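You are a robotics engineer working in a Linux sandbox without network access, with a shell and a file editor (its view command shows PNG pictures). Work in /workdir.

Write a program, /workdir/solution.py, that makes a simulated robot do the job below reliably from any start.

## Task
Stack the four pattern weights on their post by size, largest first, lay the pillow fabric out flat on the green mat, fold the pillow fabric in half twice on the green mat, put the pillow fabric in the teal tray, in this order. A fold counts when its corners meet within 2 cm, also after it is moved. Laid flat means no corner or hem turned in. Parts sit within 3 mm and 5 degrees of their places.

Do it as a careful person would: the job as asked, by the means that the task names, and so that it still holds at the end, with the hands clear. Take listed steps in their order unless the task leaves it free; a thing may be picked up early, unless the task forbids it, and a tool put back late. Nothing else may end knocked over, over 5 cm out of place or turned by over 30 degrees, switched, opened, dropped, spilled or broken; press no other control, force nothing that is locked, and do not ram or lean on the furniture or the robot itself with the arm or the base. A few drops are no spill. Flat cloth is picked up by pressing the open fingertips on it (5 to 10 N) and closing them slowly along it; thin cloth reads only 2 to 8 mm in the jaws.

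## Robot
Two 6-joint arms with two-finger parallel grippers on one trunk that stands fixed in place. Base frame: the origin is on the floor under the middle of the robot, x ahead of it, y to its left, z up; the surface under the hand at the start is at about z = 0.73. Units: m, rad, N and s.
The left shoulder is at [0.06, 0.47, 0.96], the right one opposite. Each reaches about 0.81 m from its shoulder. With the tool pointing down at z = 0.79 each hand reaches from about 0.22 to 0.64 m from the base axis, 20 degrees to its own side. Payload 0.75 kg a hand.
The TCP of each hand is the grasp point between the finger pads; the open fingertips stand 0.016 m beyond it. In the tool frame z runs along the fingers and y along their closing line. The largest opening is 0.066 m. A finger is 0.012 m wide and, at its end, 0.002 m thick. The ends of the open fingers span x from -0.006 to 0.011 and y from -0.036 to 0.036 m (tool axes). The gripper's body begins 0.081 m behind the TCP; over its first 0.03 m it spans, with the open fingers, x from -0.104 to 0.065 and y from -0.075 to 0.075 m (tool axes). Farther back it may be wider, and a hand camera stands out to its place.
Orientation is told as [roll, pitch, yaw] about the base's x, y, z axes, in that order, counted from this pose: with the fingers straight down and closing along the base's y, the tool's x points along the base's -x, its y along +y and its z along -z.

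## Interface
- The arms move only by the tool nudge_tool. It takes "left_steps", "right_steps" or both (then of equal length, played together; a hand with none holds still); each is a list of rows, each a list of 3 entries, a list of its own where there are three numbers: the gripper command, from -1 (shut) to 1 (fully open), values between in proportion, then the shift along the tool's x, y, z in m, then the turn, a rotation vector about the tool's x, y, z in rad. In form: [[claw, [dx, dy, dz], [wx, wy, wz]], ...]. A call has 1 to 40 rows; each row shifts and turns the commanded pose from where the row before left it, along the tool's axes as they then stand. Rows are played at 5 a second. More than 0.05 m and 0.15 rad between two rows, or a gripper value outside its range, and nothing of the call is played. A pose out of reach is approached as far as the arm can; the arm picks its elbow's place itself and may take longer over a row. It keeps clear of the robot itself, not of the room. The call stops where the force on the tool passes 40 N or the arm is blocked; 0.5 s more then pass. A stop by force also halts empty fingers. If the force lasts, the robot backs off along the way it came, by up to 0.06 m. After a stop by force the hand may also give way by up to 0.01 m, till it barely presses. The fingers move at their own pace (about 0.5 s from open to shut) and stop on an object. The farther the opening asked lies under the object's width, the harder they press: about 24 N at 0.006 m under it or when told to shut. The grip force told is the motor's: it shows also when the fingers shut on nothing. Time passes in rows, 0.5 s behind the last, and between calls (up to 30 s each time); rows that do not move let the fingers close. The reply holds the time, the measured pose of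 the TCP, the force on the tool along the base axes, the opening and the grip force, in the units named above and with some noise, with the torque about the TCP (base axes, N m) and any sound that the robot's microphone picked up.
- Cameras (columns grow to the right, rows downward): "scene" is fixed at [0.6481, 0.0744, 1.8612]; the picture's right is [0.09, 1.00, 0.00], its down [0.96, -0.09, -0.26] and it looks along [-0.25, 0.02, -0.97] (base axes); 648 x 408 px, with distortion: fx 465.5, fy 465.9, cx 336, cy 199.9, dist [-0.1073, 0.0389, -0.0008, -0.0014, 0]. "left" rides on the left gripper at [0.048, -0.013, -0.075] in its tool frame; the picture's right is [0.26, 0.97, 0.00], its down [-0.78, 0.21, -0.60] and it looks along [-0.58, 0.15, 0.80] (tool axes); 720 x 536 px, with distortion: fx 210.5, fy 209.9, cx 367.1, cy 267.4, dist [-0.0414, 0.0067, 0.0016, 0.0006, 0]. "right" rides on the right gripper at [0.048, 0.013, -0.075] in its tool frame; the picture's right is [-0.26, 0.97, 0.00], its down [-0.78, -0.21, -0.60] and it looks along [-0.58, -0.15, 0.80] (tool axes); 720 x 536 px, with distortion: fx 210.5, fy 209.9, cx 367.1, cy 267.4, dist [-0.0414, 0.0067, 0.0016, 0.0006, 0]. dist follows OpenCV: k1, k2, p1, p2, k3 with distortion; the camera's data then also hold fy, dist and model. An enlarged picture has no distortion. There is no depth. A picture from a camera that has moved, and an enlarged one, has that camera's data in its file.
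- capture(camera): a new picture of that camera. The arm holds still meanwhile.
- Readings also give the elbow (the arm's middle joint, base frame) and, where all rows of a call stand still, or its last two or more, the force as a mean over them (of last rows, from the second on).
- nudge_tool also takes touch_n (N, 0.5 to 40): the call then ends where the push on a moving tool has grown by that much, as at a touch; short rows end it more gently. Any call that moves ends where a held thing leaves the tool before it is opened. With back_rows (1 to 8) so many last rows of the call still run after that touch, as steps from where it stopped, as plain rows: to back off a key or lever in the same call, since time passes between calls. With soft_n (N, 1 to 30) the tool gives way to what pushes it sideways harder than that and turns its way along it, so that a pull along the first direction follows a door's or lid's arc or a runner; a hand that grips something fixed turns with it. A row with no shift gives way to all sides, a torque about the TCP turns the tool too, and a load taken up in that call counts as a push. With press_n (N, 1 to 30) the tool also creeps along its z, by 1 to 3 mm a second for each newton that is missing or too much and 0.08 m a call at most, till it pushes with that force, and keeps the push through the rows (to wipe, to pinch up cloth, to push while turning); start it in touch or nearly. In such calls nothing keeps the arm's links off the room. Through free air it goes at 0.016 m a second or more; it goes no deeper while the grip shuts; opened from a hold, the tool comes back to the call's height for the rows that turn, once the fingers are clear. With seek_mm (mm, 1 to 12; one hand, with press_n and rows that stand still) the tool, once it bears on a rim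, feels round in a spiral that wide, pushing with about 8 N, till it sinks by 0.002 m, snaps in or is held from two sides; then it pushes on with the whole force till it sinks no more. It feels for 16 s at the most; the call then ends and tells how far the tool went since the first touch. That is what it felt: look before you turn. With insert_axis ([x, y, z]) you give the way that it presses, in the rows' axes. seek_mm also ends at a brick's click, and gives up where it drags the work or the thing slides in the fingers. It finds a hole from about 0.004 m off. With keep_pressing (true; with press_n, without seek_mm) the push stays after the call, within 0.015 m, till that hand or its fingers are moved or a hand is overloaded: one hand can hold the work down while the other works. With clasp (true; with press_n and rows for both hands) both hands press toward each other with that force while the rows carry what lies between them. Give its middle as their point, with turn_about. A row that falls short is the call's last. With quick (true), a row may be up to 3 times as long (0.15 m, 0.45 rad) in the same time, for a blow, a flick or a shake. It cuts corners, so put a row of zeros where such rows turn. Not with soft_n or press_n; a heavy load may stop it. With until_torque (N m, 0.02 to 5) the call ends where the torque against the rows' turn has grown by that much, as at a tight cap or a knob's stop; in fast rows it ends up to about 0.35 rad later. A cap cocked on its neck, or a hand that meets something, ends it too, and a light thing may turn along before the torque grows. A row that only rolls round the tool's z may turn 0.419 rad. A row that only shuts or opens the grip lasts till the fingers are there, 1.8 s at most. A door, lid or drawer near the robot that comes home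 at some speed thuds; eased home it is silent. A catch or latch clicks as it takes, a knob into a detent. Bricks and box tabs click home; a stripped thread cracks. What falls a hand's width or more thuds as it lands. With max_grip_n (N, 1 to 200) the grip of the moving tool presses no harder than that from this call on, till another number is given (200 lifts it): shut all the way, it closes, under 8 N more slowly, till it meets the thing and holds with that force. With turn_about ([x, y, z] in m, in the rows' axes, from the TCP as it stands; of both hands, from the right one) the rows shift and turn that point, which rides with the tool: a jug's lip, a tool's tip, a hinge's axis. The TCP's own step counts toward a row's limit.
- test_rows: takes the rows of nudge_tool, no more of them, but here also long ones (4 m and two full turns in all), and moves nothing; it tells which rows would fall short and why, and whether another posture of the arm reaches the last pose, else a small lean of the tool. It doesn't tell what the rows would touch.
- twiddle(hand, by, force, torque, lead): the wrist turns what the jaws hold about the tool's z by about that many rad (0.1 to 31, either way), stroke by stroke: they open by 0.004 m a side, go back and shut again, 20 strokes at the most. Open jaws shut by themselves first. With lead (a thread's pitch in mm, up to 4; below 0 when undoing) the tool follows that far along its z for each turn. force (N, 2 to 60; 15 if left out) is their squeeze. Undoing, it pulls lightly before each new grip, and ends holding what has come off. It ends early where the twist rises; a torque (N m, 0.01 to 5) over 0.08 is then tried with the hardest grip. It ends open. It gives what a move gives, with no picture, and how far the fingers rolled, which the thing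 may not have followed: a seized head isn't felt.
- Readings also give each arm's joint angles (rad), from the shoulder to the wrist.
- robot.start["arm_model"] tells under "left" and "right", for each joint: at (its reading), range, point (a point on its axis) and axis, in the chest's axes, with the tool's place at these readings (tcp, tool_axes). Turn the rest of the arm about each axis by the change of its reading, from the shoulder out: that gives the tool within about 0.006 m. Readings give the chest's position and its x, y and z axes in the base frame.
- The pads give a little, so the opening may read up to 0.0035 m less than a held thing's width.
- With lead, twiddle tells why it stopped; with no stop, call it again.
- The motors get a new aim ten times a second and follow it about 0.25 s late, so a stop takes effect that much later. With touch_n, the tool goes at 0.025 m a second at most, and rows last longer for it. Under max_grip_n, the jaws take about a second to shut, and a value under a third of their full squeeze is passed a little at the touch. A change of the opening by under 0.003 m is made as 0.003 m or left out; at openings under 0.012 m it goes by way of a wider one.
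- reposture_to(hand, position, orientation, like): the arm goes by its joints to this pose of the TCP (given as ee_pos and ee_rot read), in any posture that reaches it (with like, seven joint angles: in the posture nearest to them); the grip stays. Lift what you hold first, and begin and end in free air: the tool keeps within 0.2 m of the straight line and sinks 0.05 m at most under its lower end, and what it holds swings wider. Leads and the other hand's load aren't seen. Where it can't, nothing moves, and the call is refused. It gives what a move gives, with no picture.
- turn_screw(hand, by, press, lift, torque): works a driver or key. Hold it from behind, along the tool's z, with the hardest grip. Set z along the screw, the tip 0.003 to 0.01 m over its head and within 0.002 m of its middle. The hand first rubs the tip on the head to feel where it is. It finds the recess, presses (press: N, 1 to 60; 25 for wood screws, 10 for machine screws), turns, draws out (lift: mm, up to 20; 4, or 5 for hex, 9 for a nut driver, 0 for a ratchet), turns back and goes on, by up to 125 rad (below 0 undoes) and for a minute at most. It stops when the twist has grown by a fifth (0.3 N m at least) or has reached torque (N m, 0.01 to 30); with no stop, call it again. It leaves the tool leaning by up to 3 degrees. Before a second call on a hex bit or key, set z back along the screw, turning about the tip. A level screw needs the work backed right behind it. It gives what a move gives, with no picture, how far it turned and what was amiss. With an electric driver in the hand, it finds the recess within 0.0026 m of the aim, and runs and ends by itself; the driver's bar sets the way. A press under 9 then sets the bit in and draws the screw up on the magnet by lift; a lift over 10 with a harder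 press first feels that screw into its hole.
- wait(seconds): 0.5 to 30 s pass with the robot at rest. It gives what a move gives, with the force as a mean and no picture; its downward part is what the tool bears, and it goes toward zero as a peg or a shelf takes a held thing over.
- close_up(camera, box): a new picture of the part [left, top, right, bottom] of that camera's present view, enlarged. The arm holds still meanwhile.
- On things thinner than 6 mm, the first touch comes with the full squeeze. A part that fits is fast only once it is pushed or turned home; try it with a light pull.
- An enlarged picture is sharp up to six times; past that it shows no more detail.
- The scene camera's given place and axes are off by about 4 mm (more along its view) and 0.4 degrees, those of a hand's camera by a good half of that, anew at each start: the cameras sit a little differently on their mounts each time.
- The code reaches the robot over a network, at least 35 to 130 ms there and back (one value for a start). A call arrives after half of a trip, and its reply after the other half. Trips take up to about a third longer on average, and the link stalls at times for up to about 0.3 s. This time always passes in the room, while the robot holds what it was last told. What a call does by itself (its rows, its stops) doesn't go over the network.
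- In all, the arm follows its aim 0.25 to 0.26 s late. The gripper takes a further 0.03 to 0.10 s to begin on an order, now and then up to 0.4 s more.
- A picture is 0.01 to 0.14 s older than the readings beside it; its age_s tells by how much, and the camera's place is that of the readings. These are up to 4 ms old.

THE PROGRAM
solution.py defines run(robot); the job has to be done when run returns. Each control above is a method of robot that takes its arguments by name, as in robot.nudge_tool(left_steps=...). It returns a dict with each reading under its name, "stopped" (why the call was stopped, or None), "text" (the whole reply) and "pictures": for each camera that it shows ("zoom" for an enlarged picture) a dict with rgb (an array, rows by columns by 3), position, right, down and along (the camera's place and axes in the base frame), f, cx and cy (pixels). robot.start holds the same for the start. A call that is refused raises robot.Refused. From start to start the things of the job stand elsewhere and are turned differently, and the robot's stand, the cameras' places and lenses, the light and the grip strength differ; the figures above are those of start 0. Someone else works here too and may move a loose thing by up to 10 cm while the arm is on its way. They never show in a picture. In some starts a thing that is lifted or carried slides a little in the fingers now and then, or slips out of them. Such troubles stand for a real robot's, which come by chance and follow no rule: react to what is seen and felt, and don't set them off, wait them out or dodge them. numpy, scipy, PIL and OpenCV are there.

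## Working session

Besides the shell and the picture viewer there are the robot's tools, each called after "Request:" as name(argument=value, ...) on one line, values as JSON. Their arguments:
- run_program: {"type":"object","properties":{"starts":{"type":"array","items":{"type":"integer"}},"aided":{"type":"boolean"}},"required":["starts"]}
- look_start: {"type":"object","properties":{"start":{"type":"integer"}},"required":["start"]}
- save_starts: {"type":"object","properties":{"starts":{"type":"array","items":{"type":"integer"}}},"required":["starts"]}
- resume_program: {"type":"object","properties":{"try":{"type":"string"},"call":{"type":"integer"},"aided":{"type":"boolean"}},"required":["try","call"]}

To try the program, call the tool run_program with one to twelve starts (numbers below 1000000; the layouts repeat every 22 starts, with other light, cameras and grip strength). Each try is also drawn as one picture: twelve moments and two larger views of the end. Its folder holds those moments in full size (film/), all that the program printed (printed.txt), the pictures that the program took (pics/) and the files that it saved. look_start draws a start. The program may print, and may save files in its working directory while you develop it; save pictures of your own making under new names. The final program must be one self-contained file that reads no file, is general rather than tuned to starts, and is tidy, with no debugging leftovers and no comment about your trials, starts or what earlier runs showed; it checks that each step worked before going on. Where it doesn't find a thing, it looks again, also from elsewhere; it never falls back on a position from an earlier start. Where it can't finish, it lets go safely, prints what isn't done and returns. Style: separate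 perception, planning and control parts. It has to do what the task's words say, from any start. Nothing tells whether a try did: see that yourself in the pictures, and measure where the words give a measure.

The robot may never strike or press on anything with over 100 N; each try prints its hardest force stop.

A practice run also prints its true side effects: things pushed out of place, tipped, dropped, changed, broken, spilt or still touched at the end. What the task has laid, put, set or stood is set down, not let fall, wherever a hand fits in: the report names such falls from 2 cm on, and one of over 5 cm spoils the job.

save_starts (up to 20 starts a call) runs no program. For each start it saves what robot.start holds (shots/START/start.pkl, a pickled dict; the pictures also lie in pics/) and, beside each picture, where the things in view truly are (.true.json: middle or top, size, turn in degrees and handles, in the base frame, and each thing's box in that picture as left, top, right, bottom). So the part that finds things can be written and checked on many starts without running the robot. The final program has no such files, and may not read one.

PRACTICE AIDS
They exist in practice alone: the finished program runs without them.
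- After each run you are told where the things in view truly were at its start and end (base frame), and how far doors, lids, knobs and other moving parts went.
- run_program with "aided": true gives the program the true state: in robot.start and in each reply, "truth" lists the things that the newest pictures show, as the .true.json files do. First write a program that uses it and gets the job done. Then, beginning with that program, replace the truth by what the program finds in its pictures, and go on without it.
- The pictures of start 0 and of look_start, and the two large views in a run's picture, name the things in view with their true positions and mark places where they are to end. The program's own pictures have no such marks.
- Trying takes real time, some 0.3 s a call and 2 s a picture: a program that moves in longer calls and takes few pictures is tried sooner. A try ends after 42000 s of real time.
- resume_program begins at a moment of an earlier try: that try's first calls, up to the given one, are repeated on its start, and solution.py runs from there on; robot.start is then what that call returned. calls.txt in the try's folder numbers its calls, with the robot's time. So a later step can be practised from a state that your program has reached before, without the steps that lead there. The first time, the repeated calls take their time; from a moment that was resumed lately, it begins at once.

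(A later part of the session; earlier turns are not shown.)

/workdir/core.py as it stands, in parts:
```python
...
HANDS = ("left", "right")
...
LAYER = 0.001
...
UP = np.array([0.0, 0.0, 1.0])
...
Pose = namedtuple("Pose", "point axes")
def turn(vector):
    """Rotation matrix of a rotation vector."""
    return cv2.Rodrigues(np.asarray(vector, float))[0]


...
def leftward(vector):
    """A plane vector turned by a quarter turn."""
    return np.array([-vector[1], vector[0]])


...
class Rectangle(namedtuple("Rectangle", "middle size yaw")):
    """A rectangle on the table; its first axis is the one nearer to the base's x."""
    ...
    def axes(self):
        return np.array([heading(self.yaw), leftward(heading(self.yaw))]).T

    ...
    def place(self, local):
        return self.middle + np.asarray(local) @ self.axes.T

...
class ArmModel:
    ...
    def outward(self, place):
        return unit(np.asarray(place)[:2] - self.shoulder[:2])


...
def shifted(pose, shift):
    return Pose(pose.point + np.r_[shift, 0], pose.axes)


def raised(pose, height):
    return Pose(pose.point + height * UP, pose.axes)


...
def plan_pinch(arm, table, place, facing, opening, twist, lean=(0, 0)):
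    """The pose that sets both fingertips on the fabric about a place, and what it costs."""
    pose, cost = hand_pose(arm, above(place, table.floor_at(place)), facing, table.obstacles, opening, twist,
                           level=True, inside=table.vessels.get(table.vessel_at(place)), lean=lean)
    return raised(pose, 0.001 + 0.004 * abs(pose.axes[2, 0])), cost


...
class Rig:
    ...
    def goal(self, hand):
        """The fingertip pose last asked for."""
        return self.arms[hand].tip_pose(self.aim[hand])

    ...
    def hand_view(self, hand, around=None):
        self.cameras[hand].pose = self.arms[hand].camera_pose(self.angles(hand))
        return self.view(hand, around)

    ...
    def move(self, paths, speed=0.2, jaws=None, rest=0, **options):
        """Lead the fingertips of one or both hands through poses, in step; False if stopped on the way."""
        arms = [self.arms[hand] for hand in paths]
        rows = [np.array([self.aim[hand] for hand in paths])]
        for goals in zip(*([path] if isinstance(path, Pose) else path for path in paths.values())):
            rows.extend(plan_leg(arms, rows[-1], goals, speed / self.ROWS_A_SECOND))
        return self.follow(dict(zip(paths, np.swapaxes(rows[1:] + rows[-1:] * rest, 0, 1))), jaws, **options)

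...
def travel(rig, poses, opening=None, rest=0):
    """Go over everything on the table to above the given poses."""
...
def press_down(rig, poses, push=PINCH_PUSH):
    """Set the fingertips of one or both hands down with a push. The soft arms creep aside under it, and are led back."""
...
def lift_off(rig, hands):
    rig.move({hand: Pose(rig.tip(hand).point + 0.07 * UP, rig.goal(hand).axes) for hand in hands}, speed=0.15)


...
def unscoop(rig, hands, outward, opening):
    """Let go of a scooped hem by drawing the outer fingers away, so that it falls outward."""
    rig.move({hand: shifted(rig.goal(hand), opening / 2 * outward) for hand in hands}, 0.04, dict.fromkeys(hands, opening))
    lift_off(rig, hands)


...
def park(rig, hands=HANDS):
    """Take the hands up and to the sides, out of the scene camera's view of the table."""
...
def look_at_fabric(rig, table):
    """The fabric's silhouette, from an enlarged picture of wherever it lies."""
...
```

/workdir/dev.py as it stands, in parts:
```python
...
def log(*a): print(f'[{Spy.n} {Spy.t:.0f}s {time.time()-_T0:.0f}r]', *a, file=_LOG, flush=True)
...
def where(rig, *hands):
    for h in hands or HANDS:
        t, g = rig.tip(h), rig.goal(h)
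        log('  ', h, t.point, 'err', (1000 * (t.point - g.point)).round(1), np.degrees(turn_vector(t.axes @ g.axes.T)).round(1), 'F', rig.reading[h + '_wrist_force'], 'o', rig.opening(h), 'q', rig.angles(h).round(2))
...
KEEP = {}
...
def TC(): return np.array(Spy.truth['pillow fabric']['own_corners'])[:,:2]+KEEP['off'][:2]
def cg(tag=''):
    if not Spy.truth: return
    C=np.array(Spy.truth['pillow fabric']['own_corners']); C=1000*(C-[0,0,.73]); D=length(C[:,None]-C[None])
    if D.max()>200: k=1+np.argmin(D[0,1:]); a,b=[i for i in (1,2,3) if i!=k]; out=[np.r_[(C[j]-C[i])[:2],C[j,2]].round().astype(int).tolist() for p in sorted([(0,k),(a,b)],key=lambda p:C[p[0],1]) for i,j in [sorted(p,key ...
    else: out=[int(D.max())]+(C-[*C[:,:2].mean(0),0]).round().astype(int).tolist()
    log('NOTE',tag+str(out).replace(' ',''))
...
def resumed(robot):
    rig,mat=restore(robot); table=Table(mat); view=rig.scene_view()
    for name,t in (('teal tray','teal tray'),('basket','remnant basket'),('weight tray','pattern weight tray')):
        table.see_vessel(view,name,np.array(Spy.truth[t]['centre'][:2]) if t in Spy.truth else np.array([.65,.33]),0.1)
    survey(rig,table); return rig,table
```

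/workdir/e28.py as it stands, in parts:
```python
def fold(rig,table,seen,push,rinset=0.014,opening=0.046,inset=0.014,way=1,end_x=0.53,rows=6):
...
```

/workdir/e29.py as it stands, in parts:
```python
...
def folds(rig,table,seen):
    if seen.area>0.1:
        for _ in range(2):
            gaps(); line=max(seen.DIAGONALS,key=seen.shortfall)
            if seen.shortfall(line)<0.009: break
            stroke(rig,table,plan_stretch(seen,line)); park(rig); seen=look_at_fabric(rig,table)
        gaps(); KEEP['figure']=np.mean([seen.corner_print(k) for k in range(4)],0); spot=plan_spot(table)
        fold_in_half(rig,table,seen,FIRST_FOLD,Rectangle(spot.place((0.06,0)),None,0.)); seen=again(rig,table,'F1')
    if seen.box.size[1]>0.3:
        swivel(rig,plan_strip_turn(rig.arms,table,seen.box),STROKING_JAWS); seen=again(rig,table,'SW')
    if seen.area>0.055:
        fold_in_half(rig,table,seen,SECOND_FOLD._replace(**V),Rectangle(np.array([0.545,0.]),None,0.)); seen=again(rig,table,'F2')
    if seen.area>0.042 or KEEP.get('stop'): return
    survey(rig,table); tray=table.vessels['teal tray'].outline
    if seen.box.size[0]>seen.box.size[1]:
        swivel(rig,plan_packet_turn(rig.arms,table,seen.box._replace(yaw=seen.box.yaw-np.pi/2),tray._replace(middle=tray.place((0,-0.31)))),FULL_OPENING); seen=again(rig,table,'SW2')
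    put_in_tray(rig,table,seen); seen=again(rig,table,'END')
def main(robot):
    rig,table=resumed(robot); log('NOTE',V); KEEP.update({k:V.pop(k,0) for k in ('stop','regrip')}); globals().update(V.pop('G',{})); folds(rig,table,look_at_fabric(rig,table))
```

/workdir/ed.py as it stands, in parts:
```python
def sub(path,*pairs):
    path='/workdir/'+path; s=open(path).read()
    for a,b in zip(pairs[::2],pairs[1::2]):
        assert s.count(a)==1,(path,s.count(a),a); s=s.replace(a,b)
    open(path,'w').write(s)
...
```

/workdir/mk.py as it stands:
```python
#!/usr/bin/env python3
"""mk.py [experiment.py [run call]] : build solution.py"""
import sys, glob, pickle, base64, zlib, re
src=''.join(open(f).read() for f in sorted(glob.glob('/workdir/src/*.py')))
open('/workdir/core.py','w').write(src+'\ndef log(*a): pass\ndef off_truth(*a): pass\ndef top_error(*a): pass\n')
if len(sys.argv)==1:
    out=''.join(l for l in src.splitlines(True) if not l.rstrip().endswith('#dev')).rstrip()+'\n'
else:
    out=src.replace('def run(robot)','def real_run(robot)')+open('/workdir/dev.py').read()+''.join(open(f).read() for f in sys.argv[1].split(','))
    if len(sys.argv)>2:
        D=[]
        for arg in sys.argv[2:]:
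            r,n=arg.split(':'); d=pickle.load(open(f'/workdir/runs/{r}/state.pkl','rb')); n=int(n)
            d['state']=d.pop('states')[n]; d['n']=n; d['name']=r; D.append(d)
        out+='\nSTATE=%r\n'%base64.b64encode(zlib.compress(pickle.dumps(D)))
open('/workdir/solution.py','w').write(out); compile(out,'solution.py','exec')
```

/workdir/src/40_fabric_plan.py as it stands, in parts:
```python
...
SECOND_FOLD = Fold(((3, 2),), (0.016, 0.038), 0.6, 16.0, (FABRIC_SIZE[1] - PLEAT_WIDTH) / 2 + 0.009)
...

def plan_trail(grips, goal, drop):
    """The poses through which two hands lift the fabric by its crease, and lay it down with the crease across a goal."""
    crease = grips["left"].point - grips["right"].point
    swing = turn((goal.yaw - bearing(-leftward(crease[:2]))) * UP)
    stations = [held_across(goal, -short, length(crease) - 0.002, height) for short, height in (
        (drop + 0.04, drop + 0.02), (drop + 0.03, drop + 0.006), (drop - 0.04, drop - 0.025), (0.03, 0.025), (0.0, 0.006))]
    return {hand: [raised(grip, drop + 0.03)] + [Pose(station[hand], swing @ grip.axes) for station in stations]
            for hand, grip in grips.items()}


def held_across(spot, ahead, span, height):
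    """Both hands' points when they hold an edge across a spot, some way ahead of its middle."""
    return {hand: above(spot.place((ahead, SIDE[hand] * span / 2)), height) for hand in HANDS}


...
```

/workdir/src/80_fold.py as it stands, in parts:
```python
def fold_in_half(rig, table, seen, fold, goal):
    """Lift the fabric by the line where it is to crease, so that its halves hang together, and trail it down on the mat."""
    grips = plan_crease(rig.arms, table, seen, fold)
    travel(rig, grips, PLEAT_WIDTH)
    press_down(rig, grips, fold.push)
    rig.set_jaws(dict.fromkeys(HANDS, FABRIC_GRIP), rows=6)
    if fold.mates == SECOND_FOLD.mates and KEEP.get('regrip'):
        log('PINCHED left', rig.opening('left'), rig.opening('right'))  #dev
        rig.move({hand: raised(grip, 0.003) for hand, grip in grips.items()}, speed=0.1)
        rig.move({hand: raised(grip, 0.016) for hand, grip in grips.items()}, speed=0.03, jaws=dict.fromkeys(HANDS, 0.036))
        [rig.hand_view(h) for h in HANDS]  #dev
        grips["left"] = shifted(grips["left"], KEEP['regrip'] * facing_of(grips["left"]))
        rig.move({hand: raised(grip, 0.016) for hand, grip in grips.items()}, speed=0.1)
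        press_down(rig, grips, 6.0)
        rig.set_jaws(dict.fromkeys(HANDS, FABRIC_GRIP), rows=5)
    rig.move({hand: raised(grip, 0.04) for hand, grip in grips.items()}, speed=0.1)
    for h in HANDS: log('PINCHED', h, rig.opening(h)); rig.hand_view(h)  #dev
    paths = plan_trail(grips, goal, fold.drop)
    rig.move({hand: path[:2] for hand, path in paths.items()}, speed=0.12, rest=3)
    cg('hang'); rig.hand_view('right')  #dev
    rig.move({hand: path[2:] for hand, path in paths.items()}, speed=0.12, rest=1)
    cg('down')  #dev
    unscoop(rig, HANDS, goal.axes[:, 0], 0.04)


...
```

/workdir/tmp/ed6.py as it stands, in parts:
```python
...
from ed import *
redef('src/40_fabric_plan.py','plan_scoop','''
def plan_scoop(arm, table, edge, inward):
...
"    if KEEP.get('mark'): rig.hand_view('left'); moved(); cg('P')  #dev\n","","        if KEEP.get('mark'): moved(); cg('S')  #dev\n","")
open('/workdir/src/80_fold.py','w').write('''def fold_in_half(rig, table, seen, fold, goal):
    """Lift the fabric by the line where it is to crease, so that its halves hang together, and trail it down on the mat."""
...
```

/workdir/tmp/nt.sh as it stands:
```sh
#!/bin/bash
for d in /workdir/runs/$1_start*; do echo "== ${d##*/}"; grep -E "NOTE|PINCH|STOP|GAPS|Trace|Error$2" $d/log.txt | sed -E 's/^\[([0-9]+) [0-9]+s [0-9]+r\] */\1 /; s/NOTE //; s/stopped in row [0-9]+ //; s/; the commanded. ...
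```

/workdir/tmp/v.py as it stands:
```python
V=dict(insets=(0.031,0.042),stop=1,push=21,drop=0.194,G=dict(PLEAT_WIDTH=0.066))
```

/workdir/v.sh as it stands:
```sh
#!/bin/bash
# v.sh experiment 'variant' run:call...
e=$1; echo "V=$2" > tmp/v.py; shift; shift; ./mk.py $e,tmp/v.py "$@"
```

```bash
cd /workdir; grep -n "fabric" runs/047_start8/log.txt | head -8 | cut -c1-600; ls runs/047_start8; cat ed.py; cat tmp/t3.py tmp/hv.py
```

```text
10:[157 0s 6r]    fabric [[0.239, 0.019, 0.732], [0.67, 0.102, 0.731], [0.681, 0.102, 0.731], [0.252, 0.022, 0.731]] open 0.52 top 0.746 {}
23:[175 234s 90r]    fabric [[0.326, 0.041, 0.733], [0.378, 0.058, 0.732], [0.332, 0.034, 0.731], [0.331, 0.033, 0.731]] open 0.25 top 0.765 {}
calls.txt
film
film.png
log.txt
pics
printed.txt
solution.py
state.pkl
views.pkl
def sub(path,*pairs):
    path='/workdir/'+path; s=open(path).read()
    for a,b in zip(pairs[::2],pairs[1::2]):
        assert s.count(a)==1,(path,s.count(a),a); s=s.replace(a,b)
    open(path,'w').write(s)
def redef(path,name,new=''):
    """replace a top-level def/class (or a method, when name starts with 4 spaces)"""
    import re
    path='/workdir/'+path; s=open(path).read(); ind=name[:len(name)-len(name.lstrip())]; name=name.strip()
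    m=re.search(rf'^{ind}(def|class) {name}\b.*?(?=^ {{0,{len(ind)}}}\S|\Z)',s,re.S|re.M); assert m,name
    new=new.strip('\n'); tail=m.group(0)[len(m.group(0).rstrip('\n')):]
    open(path,'w').write(s[:m.start()]+(new+tail if new else '')+s[m.end():])
import sys; sys.path.insert(0,'/workdir')
from ld import *
# t3.py NNN cols width start:first-last ...  (zoom top views only)
ims=[];lab=[]; w=int(sys.argv[3]); reach=float(os.environ.get('R',0.3))
for a in sys.argv[4:]:
    s,rg=a.split(':'); a,b=map(int,rg.split('-')); r=f'{sys.argv[1]}_start{s}'; mat=Rectangle(*state(r)['keep']['mat'])
    for v in views(r):
        if v.kind=='scene_view' and v.focal[0]>560 and a<=v.n<=b:
            t=TopView(v,mat.middle,reach,2*reach/w); im=t.rgb.copy(); f=v.truth.get('pillow fabric')
            if f:
                off=mat.middle-v.truth['green mat']['top'][:2]
                for k,c in enumerate(f['own_corners']):
                    c=np.array(c)+np.r_[off,0]; p=hit_level(v.pose.point,(c-v.pose.point)[None])[0]
                    q=tuple(int(x) for x in ((p-t.origin)/t.step)[::-1]); cv2.circle(im,q,3,(0,0,255),-1); cv2.putText(im,f'{k}:{1000*(c[2]-.73):.0f}',(q[0]+4,q[1]),0,0.45,(0,255,255),1,cv2.LINE_AA)
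            ims.append(im[int(w*.1):int(w*.9)]); lab.append(f'{s}:{v.n}')
sheet(ims,int(sys.argv[2]),labels=lab)
import sys; sys.path.insert(0,'/workdir')
from ld import *
# hv.py NNN cols start:a-b,...  hand views (upright crop) and zoomed scene views, with true corners
ims=[];lab=[]; cols=int(sys.argv[2]); w=1920//cols; R=float(os.environ.get('R',0.13))
for a in sys.argv[3:]:
    *rr,s,ns=a.split(':'); sys.argv[1]=(rr or [sys.argv[1]])[0]; r=glob.glob(f'/workdir/runs/{sys.argv[1]}_start{s}')+glob.glob(f'/workdir/runs/{sys.argv[1]}_start{s}_*'); r=os.path.basename(r[0]); K=state(r)['keep']; V=views(r)
    for n in ns.split(','):
        a,b=map(int,(n.split('-')*2)[:2])
        for v in V:
            if not a<=v.n<=b or (not v.hand and v.focal[0]<560): continue
            f=v.truth.get('pillow fabric'); C=np.array(f['own_corners'])+K['off'] if f else []
            if v.hand:
                im=v.rgb.copy(); Q=[np.ravel(v.pixels(c)) for c in C]
                if np.any(v.distortion): im=im[40:340,170:570]; Q=[q-[170,40] for q in Q]
                Q=[(np.array(im.shape[1::-1])-1-q)*w/im.shape[1] for q in Q]; im=cv2.resize(im[::-1,::-1],(w,w*im.shape[0]//im.shape[1]),interpolation=cv2.INTER_CUBIC)
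            else:
                mid=hit_level(v.pose.point,v.rays(np.array([v.rgb.shape[1::-1]])/2))[0]; span=min(R*2,abs(v.pose.point[2]-.73)*v.rgb.shape[0]/2/v.focal[0]*1.15)
                t=TopView(v,mid,span,2*span/w); im=t.rgb[w//8:-w//8-1,:w].copy(); Q=[((hit_level(v.pose.point,(c-v.pose.point)[None])[0]-t.origin)/t.step)[::-1]-[0,w//8] for c in C]
            for k,(q,c) in enumerate(zip(Q,C)):
                q=tuple(int(x) for x in np.clip(q,-999,9999)); cv2.circle(im,q,2,(0,0,255),-1); cv2.putText(im,f'{k}',(q[0]+3,q[1]-2),0,0.45,(0,255,255),1,cv2.LINE_AA)
            ims.append(im); lab.append(f'{s}:{v.n} {(v.hand or " ")[0]}')
sheet(ims,cols,labels=lab)
```

```bash
cd /workdir; tmp/nt.sh '04[2-7]'; cp -r src tmp/src_047; python3 - <<'E'
from ed import *
s=open('src/80_fold.py').read()
a=s.index("    if fold.mates == SECOND_FOLD.mates and KEEP"); b=s.index("    rig.move({hand: raised(grip, 0.04)")
open('src/80_fold.py','w').write(s[:a]+s[b:])
sub('src/80_fold.py',"def fold_in_half(rig, table, seen, fold, goal):","def fold_in_half(rig, table, seen, fold, goal, way):",
"plan_trail(grips, goal, fold.drop)","plan_trail(grips, goal, way, fold.drop)","unscoop(rig, HANDS, goal.axes[:, 0], 0.04)","unscoop(rig, HANDS, way * goal.axes[:, 0], 0.04)")
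sub('src/40_fabric_plan.py',"def plan_trail(grips, goal, drop):","def plan_trail(grips, goal, way, drop):","held_across(goal, -short,","held_across(goal, -way * short,")
sub('e29.py',"Rectangle(spot.place((0.06,0)),None,0.));","Rectangle(spot.place((0.06,0)),None,0.),1);","Rectangle(np.array([0.545,0.]),None,0.));","Rectangle(np.array([0.445+0.1*KEEP['way'],0.]),None,0.),KEEP['way']);","('stop','regrip')","('stop','way')")
E
./v.sh e29.py 'dict(insets=(0.018,0.038),stop=1,way=-1,drop=0.206)' 043_start8:153
```

```text
== 042_start8
154 (18, 0.038)|162 Pl0.003|163 Pr0.0023|166 hang[39,[-23,26,14],[-6,6,29],[-16,22,29]]|169 touch[34,[16,-30,1],[6,-32,1],[15,-6,1]]|171 down[24,[-9,-5,1],[-5,16,1],[-19,15,4]]|178 F2[21,[-9,-5,1],[-4,13,1],[-17,13,5]]|
== 043_start8
112 GAPS [424, 308, 435, 298, 544, 508]|125 GAPS [434, 308, 437, 310, 538, 530]|125 GAPS [434, 308, 437, 310, 538, 530]|132 Pl0.0023|133 Pr0.0023|135 hang[[-25,-9,14],[-1,13,9]]|137 down[[1,-13,3],[3,10,1]]|142 F1[[1,-14,2],[3,10,1]]|153 SW[[-13,-3,2],[11,0,1]]|161 STOP (left hand): LT|162 Pl0.0023|163 Pr0.0021|167 STOP (right hand): LT|168 hang[179,[110,63,1],[23,178,5],[41,169,14]]|172 down[[-87,-86,3],[-6,21,2]]|177 F2[[-88,-87,3],[-7,21,2]]|184 STOP (left hand): LT|185 Pl0.0023|189 rim[[-147,119,1],[6,243,19]]|191 in[[153,-125,7],[2,260,29]]|197 END[[152,-125,7],[5,-263,19]]|
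== 044_start8
155 {'insets': (0.009, 0.038), 'stop': 1}|164 STOP (left hand): LT|165 Pl0.0023|166 Pr0.0023|170 hang[45,[43,9,9],[24,3,11],[35,15,31]]|172 down[28,[-25,-2,1],[-22,-12,2],[-27,-8,5]]|177 F2[27,[-25,-2,1],[-21,-13,2],[-26,-9,5]]|
== 045_start8
155 {'insets': (0.018, 0.038)}|165 Pl0.0023|166 Pr0.0023|168 hang[45,[-37,-6,9],[-42,17,15],[-4,1,22]]|170 down[20,[-20,-2,1],[-15,10,2],[-18,-10,2]]|175 F2[20,[-20,-1,1],[-15,10,2],[-17,-10,3]]|188 SW2[23,[2,-22,1],[-7,-19,2],[13,-20,3]]|194 Pl0.0087|197 rim[28,[1,19,5],[3,12,13],[-19,12,18]]|199 in[28,[21,-2,7],[23,-3,9],[21,-18,13]]|204 END[34,[25,-6,6],[26,-7,8],[25,-23,11]]|
== 046_start8
155 {'insets': (0.013, 0.038), 'stop': 1, 'regrip': 0.022, 'push': 11}|163 Pl0.0087 0.009|171 Pl0.0035|172 Pr0.0023|174 hang[35,[-16,2,9],[7,7,35],[13,4,9],[-5,-12,9]]|176 down[32,[-16,5,6],[16,3,1],[14,2,1],[-13,-11,4]]|181 F2[32,[-16,4,5],[16,4,1],[14,2,1],[-13,-10,2]]|
== 047_start8
155 {'insets': (0.031, 0.042), 'stop': 1, 'push': 21, 'drop': 0.194, 'G': {'PLEAT_WIDTH': 0.066}}|165 Pl0.0032|166 Pr0.0035|168 hang[31,[-1,0,1],[-2,9,29],[5,-4,1],[-1,-5,3]]|170 down[54,[-16,-1,4],[36,16,2],[-10,-7,1],[-10,-8,1]]|175 F2[54,[-16,0,3],[36,16,2],[-10,-8,1],[-11,-8,1]]|
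```

Request:
resume_program(try="043_start8", call=153, aided=true)

```text
start 8: the program ran to its end; ended at 243 s after 28 calls; force stops 0; side effects: none; picture: runs/048_start8/film.png
truly, at the start (base frame, m): weight post middle [0.56, -0.364, 0.772], turned -36.0 degrees; large pattern weight middle [0.422, -0.431, 0.744], turned -90.0 degrees; medium pattern weight middle [0.329, -0.364, 0.744], turned -90.0 degrees; small pattern weight middle [0.329, -0.442, 0.744], turned -90.0 degrees; tiny pattern weight middle [0.407, -0.353, 0.744], turned -172.0 degrees; pillow fabric middle [0.647, 0.311, 0.753], its own corners [[0.718, 0.412, 0.745], [0.546, 0.39, 0.739], [0.56, 0.217, 0.739], [0.761, 0.244, 0.747]], 28% lying open; green mat top [0.475, -0.025, 0.73], turned 90.0 degrees; fabric tray top [0.398, 0.363, 0.734], turned -87.0 degrees; pattern weight tray middle [0.375, -0.401, 0.736], turned -90.0 degrees
truly, at the end (base frame, m): weight post middle [0.56, -0.364, 0.772], turned -36.0 degrees; large pattern weight middle [0.422, -0.431, 0.744], turned -90.0 degrees; medium pattern weight middle [0.329, -0.364, 0.744], turned -90.0 degrees; small pattern weight middle [0.329, -0.442, 0.744], turned -90.0 degrees; tiny pattern weight middle [0.407, -0.353, 0.744], turned -172.0 degrees; pillow fabric middle [0.427, -0.001, 0.737], its own corners [[0.52, 0.086, 0.732], [0.52, 0.074, 0.735], [0.538, 0.078, 0.733], [0.51, 0.084, 0.739]], 27% lying open; green mat top [0.475, -0.025, 0.73], turned 90.0 degrees; fabric tray top [0.398, 0.363, 0.734], turned -87.0 degrees; teal tray middle [0.398, 0.363, 0.75], turned -87.0 degrees; pattern weight tray middle [0.375, -0.401, 0.736], turned -90.0 degrees
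```

```bash
cd /workdir; tmp/nt.sh 048; R=0.16 python3 tmp/hv.py 048 4 8:153-200 045:8:188-230
```

```text
== 048_start8
155 {'insets': (0.018, 0.038), 'stop': 1, 'way': -1, 'drop': 0.206}|165 STOP (right hand): LT|166 Pl0.0023|167 Pr0.0025|171 hang[58,[-28,7,22],[28,-5,34],[20,-6,11],[-20,5,38]]|173 STOP (left hand): LT|174 down[30,[-4,6,1],[-1,-6,4],[17,-2,3],[-13,3,8]]|181 F2[29,[-2,6,2],[-2,-6,5],[16,-2,3],[-12,4,9]]|
```

View /workdir/tmp/a.png

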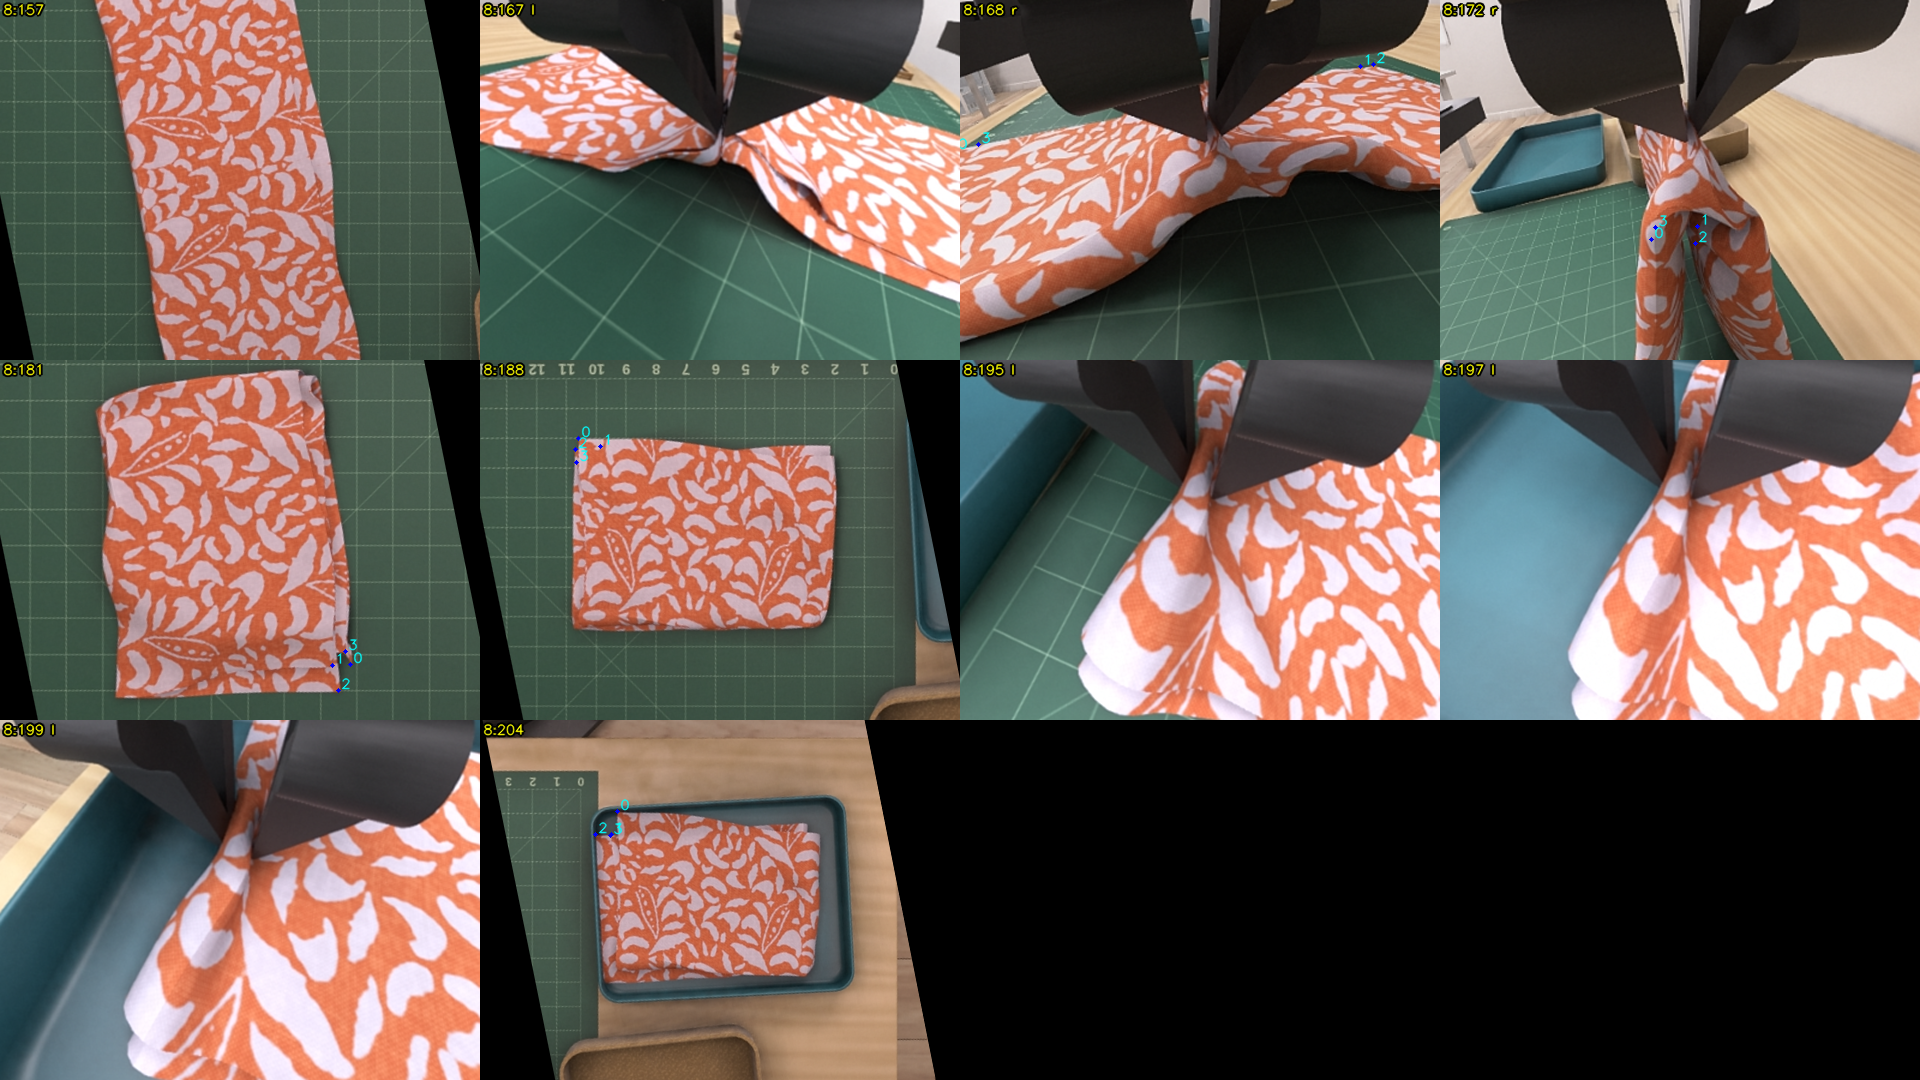

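```bash
cd /workdir; cat > e30.py <<'E'
def jog(rig,table,hand,fence,inward,gap,bite=0.014,push=10.,layers=4,over=0.0):
    arm=rig.arms[hand]; opening=gap+bite
    facing = leftward(inward) * np.copysign(1, leftward(inward) @ arm.outward(fence))
    pose,cost=plan_pinch(arm,table,fence+opening/2*inward,facing,opening,0.0)
    pose=Pose(pose.point+layers/2*LAYER*UP, turn(-layers*LAYER/(opening-gap/2)*np.r_[leftward(inward),0])@pose.axes)
    travel(rig,{hand:pose},opening); press_down(rig,{hand:pose},push); rig.hand_view(hand); cg('on')
    rig.move({hand:shifted(rig.goal(hand),-(gap+over)/2*inward)},0.008,{hand:bite-over},rest=1); where(rig,hand); rig.hand_view(hand); cg('jog')
    lift_off(rig,[hand]); rig.hand_view(hand); cg('off')
def main(robot):
    rig,table=resumed(robot); log('NOTE',V); seen=look_at_fabric(rig,table); cg()
    for way,kw in V:
        C=TC(); a,l=seen.box.axes.T
        out,side=(a,l) if way=='end' else (l,a)
        top=C[kw.pop('top',1)]; gap=(C@out).max()-top@out+kw.pop('off',0.003)
        jog(rig,table,'left',top+gap*out-0.016*side,-out,gap,**kw)
    park(rig); look_at_fabric(rig,table); cg('END')
E
./v.sh e30.py '[("end",{})]' 048_start8:181
```

```text
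(no output)
```

Request:
resume_program(try="048_start8", call=181, aided=true)

```text
start 8: the program ran to its end; ended at 265 s after 18 calls; force stops 0; side effects: none; picture: runs/049_start8/film.png
truly, at the start (base frame, m): weight post middle [0.56, -0.364, 0.772], turned -36.0 degrees; large pattern weight middle [0.422, -0.431, 0.744], turned -90.0 degrees; medium pattern weight middle [0.329, -0.364, 0.744], turned -90.0 degrees; small pattern weight middle [0.329, -0.442, 0.744], turned -90.0 degrees; tiny pattern weight middle [0.407, -0.353, 0.744], turned -172.0 degrees; pillow fabric middle [0.647, 0.311, 0.753], its own corners [[0.718, 0.412, 0.745], [0.546, 0.39, 0.739], [0.56, 0.217, 0.739], [0.761, 0.244, 0.747]], 28% lying open; green mat top [0.475, -0.025, 0.73], turned 90.0 degrees; fabric tray top [0.398, 0.363, 0.734], turned -87.0 degrees; pattern weight tray middle [0.375, -0.401, 0.736], turned -90.0 degrees
truly, at the end (base frame, m): weight post middle [0.56, -0.364, 0.772], turned -36.0 degrees; large pattern weight middle [0.422, -0.431, 0.744], turned -90.0 degrees; medium pattern weight middle [0.329, -0.364, 0.744], turned -90.0 degrees; small pattern weight middle [0.329, -0.442, 0.744], turned -90.0 degrees; tiny pattern weight middle [0.407, -0.353, 0.744], turned -172.0 degrees; pillow fabric middle [0.427, -0.001, 0.737], its own corners [[0.52, 0.086, 0.732], [0.52, 0.074, 0.735], [0.538, 0.078, 0.733], [0.51, 0.084, 0.739]], 27% lying open; green mat top [0.475, -0.025, 0.73], turned 90.0 degrees; fabric tray top [0.398, 0.363, 0.734], turned -87.0 degrees; teal tray middle [0.398, 0.363, 0.75], turned -87.0 degrees; pattern weight tray middle [0.375, -0.401, 0.736], turned -90.0 degrees
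```

```bash
cd /workdir; tmp/nt.sh 049; R=0.16 python3 tmp/hv.py 049 4 8:186-230
```

```text
== 049_start8
183 [('end', {})]|185 [29,[-2,6,2],[-2,-6,5],[16,-2,3],[-12,4,9]]|192 on[29,[-2,6,2],[-2,-6,5],[16,-2,3],[-12,4,9]]|194 jog[29,[-2,6,2],[-2,-6,5],[16,-2,3],[-12,4,9]]|196 off[29,[-2,6,2],[-2,-6,5],[16,-2,3],[-12,4,9]]|199 END[29,[-2,6,2],[-2,-6,5],[16,-2,3],[-12,4,9]]|
```

View /workdir/tmp/a.png

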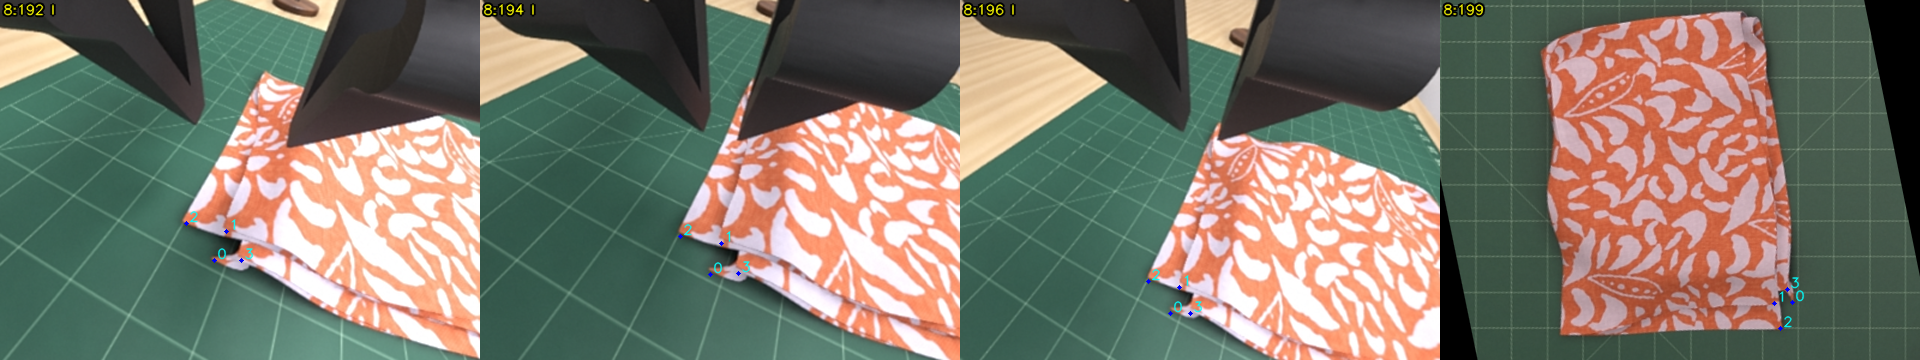

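```bash
cd /workdir; grep -E "left|>>" runs/049_start8/log.txt | cut -c1-260
```

```text
[188 253s 144r]    left [0.5286 0.0651 0.7768] err [-1.7 -1.4 -4.7] [ 0.  -0.  -0.2] F [0.1, -0.3, 1.7] o 0.0366 q [ 0.67  1.2   0.47  0.15  1.41 -0.79]
[189 254s 145r]    left [0.5318 0.0635 0.7766] err [-1.4  0.2 -5.3] [ 0.4  0.3 -0. ] F [-7.0, 6.0, 2.1] o 0.0366 q [ 0.67  1.21  0.44  0.15  1.42 -0.78]
[190 256s 146r]    left [0.5408 0.065  0.7814] err [ 2.8  4.8 -8.1] [ 0.6 -0.2  0.1] F [4.3, -2.2, 0.2] o 0.0366 q [ 0.61  1.21  0.46  0.28  1.39 -0.87]
[191 258s 147r]    left [0.5377 0.058  0.7824] err [  2.8   4.5 -11.5] [ 0.8 -0.   0.4] F [-0.6, 0.3, -0.4] o 0.0366 q [ 0.61  1.22  0.44  0.34  1.39 -0.88]
[193 261s 150r]    left [0.5449 0.0578 0.7852] err [ 0.7  2.5 -9.3] [ 0.6  0.3 -0. ] F [-2.4, 0.1, 0.5] o 0.0136 q [ 0.6   1.22  0.43  0.34  1.38 -0.89]
```

```bash
cd /workdir; sed -i 's/facing,opening,0.0)$/facing,opening,0.0,0.6*facing)/' e30.py; ./v.sh e30.py '[("end",{})]' 048_start8:181; cat src/30_arm.py | sed -n 1,129p | grep -n "def \|REACH" 
```

```text
11:    def __init__(self, told, chest):
25:    def chain(self, angles):
35:    def read_pose(self, angles):
38:    def tip_pose(self, angles, errors=None):
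49:    def camera_pose(self, angles, errors=None):
55:    def calibrate(self, angles, camera):
59:        def misfit(scaled):
70:    def solve(self, goal, seed, forward=None, ease=0.004):
92:    def overreach(self, point, axes):
101:    def within(self, place, radius):
105:    def outward(self, place):
109:def plan_leg(arms, angles, goals, stride):
123:def hand_axes(facing, lean=0.0, toward=None):
```

Request:
resume_program(try="048_start8", call=181, aided=true)

```text
start 8: the program ran to its end; ended at 258 s after 15 calls; force stops 0; side effects: none; picture: runs/050_start8/film.png
truly, at the start (base frame, m): weight post middle [0.56, -0.364, 0.772], turned -36.0 degrees; large pattern weight middle [0.422, -0.431, 0.744], turned -90.0 degrees; medium pattern weight middle [0.329, -0.364, 0.744], turned -90.0 degrees; small pattern weight middle [0.329, -0.442, 0.744], turned -90.0 degrees; tiny pattern weight middle [0.407, -0.353, 0.744], turned -172.0 degrees; pillow fabric middle [0.647, 0.311, 0.753], its own corners [[0.718, 0.412, 0.745], [0.546, 0.39, 0.739], [0.56, 0.217, 0.739], [0.761, 0.244, 0.747]], 28% lying open; green mat top [0.475, -0.025, 0.73], turned 90.0 degrees; fabric tray top [0.398, 0.363, 0.734], turned -87.0 degrees; pattern weight tray middle [0.375, -0.401, 0.736], turned -90.0 degrees
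truly, at the end (base frame, m): weight post middle [0.56, -0.364, 0.772], turned -36.0 degrees; large pattern weight middle [0.422, -0.431, 0.744], turned -90.0 degrees; medium pattern weight middle [0.329, -0.364, 0.744], turned -90.0 degrees; small pattern weight middle [0.329, -0.442, 0.744], turned -90.0 degrees; tiny pattern weight middle [0.407, -0.353, 0.744], turned -172.0 degrees; pillow fabric middle [0.427, -0.001, 0.737], its own corners [[0.521, 0.086, 0.731], [0.522, 0.073, 0.732], [0.539, 0.078, 0.732], [0.511, 0.083, 0.734]], 27% lying open; green mat top [0.475, -0.025, 0.73], turned 90.0 degrees; fabric tray top [0.398, 0.363, 0.734], turned -87.0 degrees; teal tray middle [0.398, 0.363, 0.75], turned -87.0 degrees; pattern weight tray middle [0.375, -0.401, 0.736], turned -90.0 degrees
```

```bash
cd /workdir; tmp/nt.sh 050;grep -E "left \[" runs/050_start8/log.txt | cut -c1-160; R=0.16 python3 tmp/hv.py 050 4 8:186-230
```

```text
== 050_start8
183 [('end', {})]|185 [29,[-2,6,2],[-2,-6,5],[16,-2,3],[-12,4,9]]|189 on[29,[-3,6,1],[-1,-6,2],[16,-2,2],[-13,4,3]]|191 jog[28,[-2,6,1],[0,-7,2],[16,-2,2],[-12,3,4]]|193 off[28,[-2,6,1],[-1,-7,2],[16,-2,2],[-12,3,4]]|196 END[28,[-2,6,1],[-1,-7,2],[16,-2,2],[-12,3,4]]|
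[188 252s 11r]    left [0.5346 0.0606 0.7375] err [-0.9  2.6 -1.7] [0.3 0.4 0.5] F [-9.2, 6.8, 7.8] o 0.0361 q [ 0.55  1.14  0.82  0.62  1.07 -1.16]
[190 254s 18r]    left [0.5432 0.059  0.735 ] err [-2.8  0.1 -4.3] [ 0.3  0.4 -0.3] F [-9.8, 5.9, 3.6] o 0.0145 q [ 0.54  1.2   0.71  0.61  1.13 -1.14]
```

View /workdir/tmp/a.png

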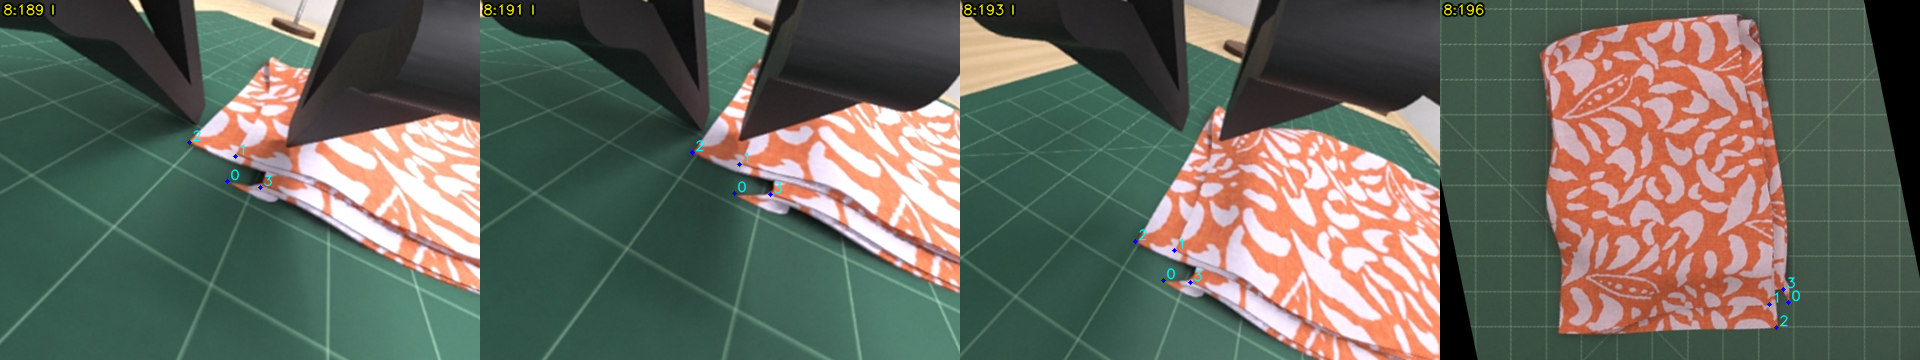

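```bash
cd /workdir; ./v.sh e30.py '[("end",dict(layers=1.2,push=13))]' 048_start8:181
```

```text
(no output)
```

Request:
resume_program(try="048_start8", call=181, aided=true)

```text
start 8: the program ran to its end; ended at 260 s after 17 calls; force stops 0; side effects: none; picture: runs/051_start8/film.png
truly, at the start (base frame, m): weight post middle [0.56, -0.364, 0.772], turned -36.0 degrees; large pattern weight middle [0.422, -0.431, 0.744], turned -90.0 degrees; medium pattern weight middle [0.329, -0.364, 0.744], turned -90.0 degrees; small pattern weight middle [0.329, -0.442, 0.744], turned -90.0 degrees; tiny pattern weight middle [0.407, -0.353, 0.744], turned -172.0 degrees; pillow fabric middle [0.647, 0.311, 0.753], its own corners [[0.718, 0.412, 0.745], [0.546, 0.39, 0.739], [0.56, 0.217, 0.739], [0.761, 0.244, 0.747]], 28% lying open; green mat top [0.475, -0.025, 0.73], turned 90.0 degrees; fabric tray top [0.398, 0.363, 0.734], turned -87.0 degrees; pattern weight tray middle [0.375, -0.401, 0.736], turned -90.0 degrees
truly, at the end (base frame, m): weight post middle [0.56, -0.364, 0.772], turned -36.0 degrees; large pattern weight middle [0.422, -0.431, 0.744], turned -90.0 degrees; medium pattern weight middle [0.329, -0.364, 0.744], turned -90.0 degrees; small pattern weight middle [0.329, -0.442, 0.744], turned -90.0 degrees; tiny pattern weight middle [0.407, -0.353, 0.744], turned -172.0 degrees; pillow fabric middle [0.441, 0.002, 0.736], its own corners [[0.543, 0.079, 0.732], [0.543, 0.068, 0.737], [0.56, 0.069, 0.731], [0.533, 0.078, 0.735]], 27% lying open; green mat top [0.475, -0.025, 0.73], turned 90.0 degrees; fabric tray top [0.398, 0.363, 0.734], turned -87.0 degrees; teal tray middle [0.398, 0.363, 0.75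], turned -87.0 degrees; pattern weight tray middle [0.375, -0.401, 0.736], turned -90.0 degrees
```

```bash
cd /workdir; tmp/nt.sh 051;grep -E "left \[" runs/051_start8/log.txt | cut -c1-160; R=0.16 python3 tmp/hv.py 051 4 8:186-230
```

```text
== 051_start8
183 [('end', {'layers': 1.2, 'push': 13})]|185 [29,[-2,6,2],[-2,-6,5],[16,-2,3],[-12,4,9]]|191 on[26,[-2,6,0],[0,-7,5],[14,-1,0],[-12,3,1]]|193 jog[21,[6,6,0],[-1,-6,16],[-1,-3,0],[-4,4,1]]|195 off[28,[-2,6,3],[-2,-6,7],[15,-4,1],[-12,4,5]]|198 END[28,[-2,6,2],[-2,-6,7],[15,-4,1],[-12,4,5]]|
[188 252s 16r]    left [0.536  0.0578 0.7367] err [ 0.  -0.5 -0. ] [-0.1  0.3  0.3] F [-6.4, 3.7, 6.8] o 0.0347 q [ 0.57  1.07  0.96  0.63  0.91 -1.25]
[189 253s 19r]    left [0.5334 0.0601 0.7362] err [ 0.5 -0.8  1.5] [-0.3 -0.2  0.5] F [7.3, -4.5, 2.4] o 0.0345 q [ 0.57  1.05  1.01  0.64  0.89 -1.27]
[190 253s 22r]    left [0.5351 0.0588 0.7364] err [ 2.6 -2.4  8.8] [-0.8 -0.2  0.7] F [-6.2, 4.4, 13.9] o 0.035 q [ 0.57  1.06  1.    0.65  0.89 -1.27]
[192 256s 32r]    left [0.5414 0.0533 0.7371] err [-1.7 -8.7  9.5] [-1.  -0.5 -0.1] F [-4.3, 1.2, 11.0] o 0.0131 q [ 0.57  1.1   0.92  0.63  0.92 -1.26]
```

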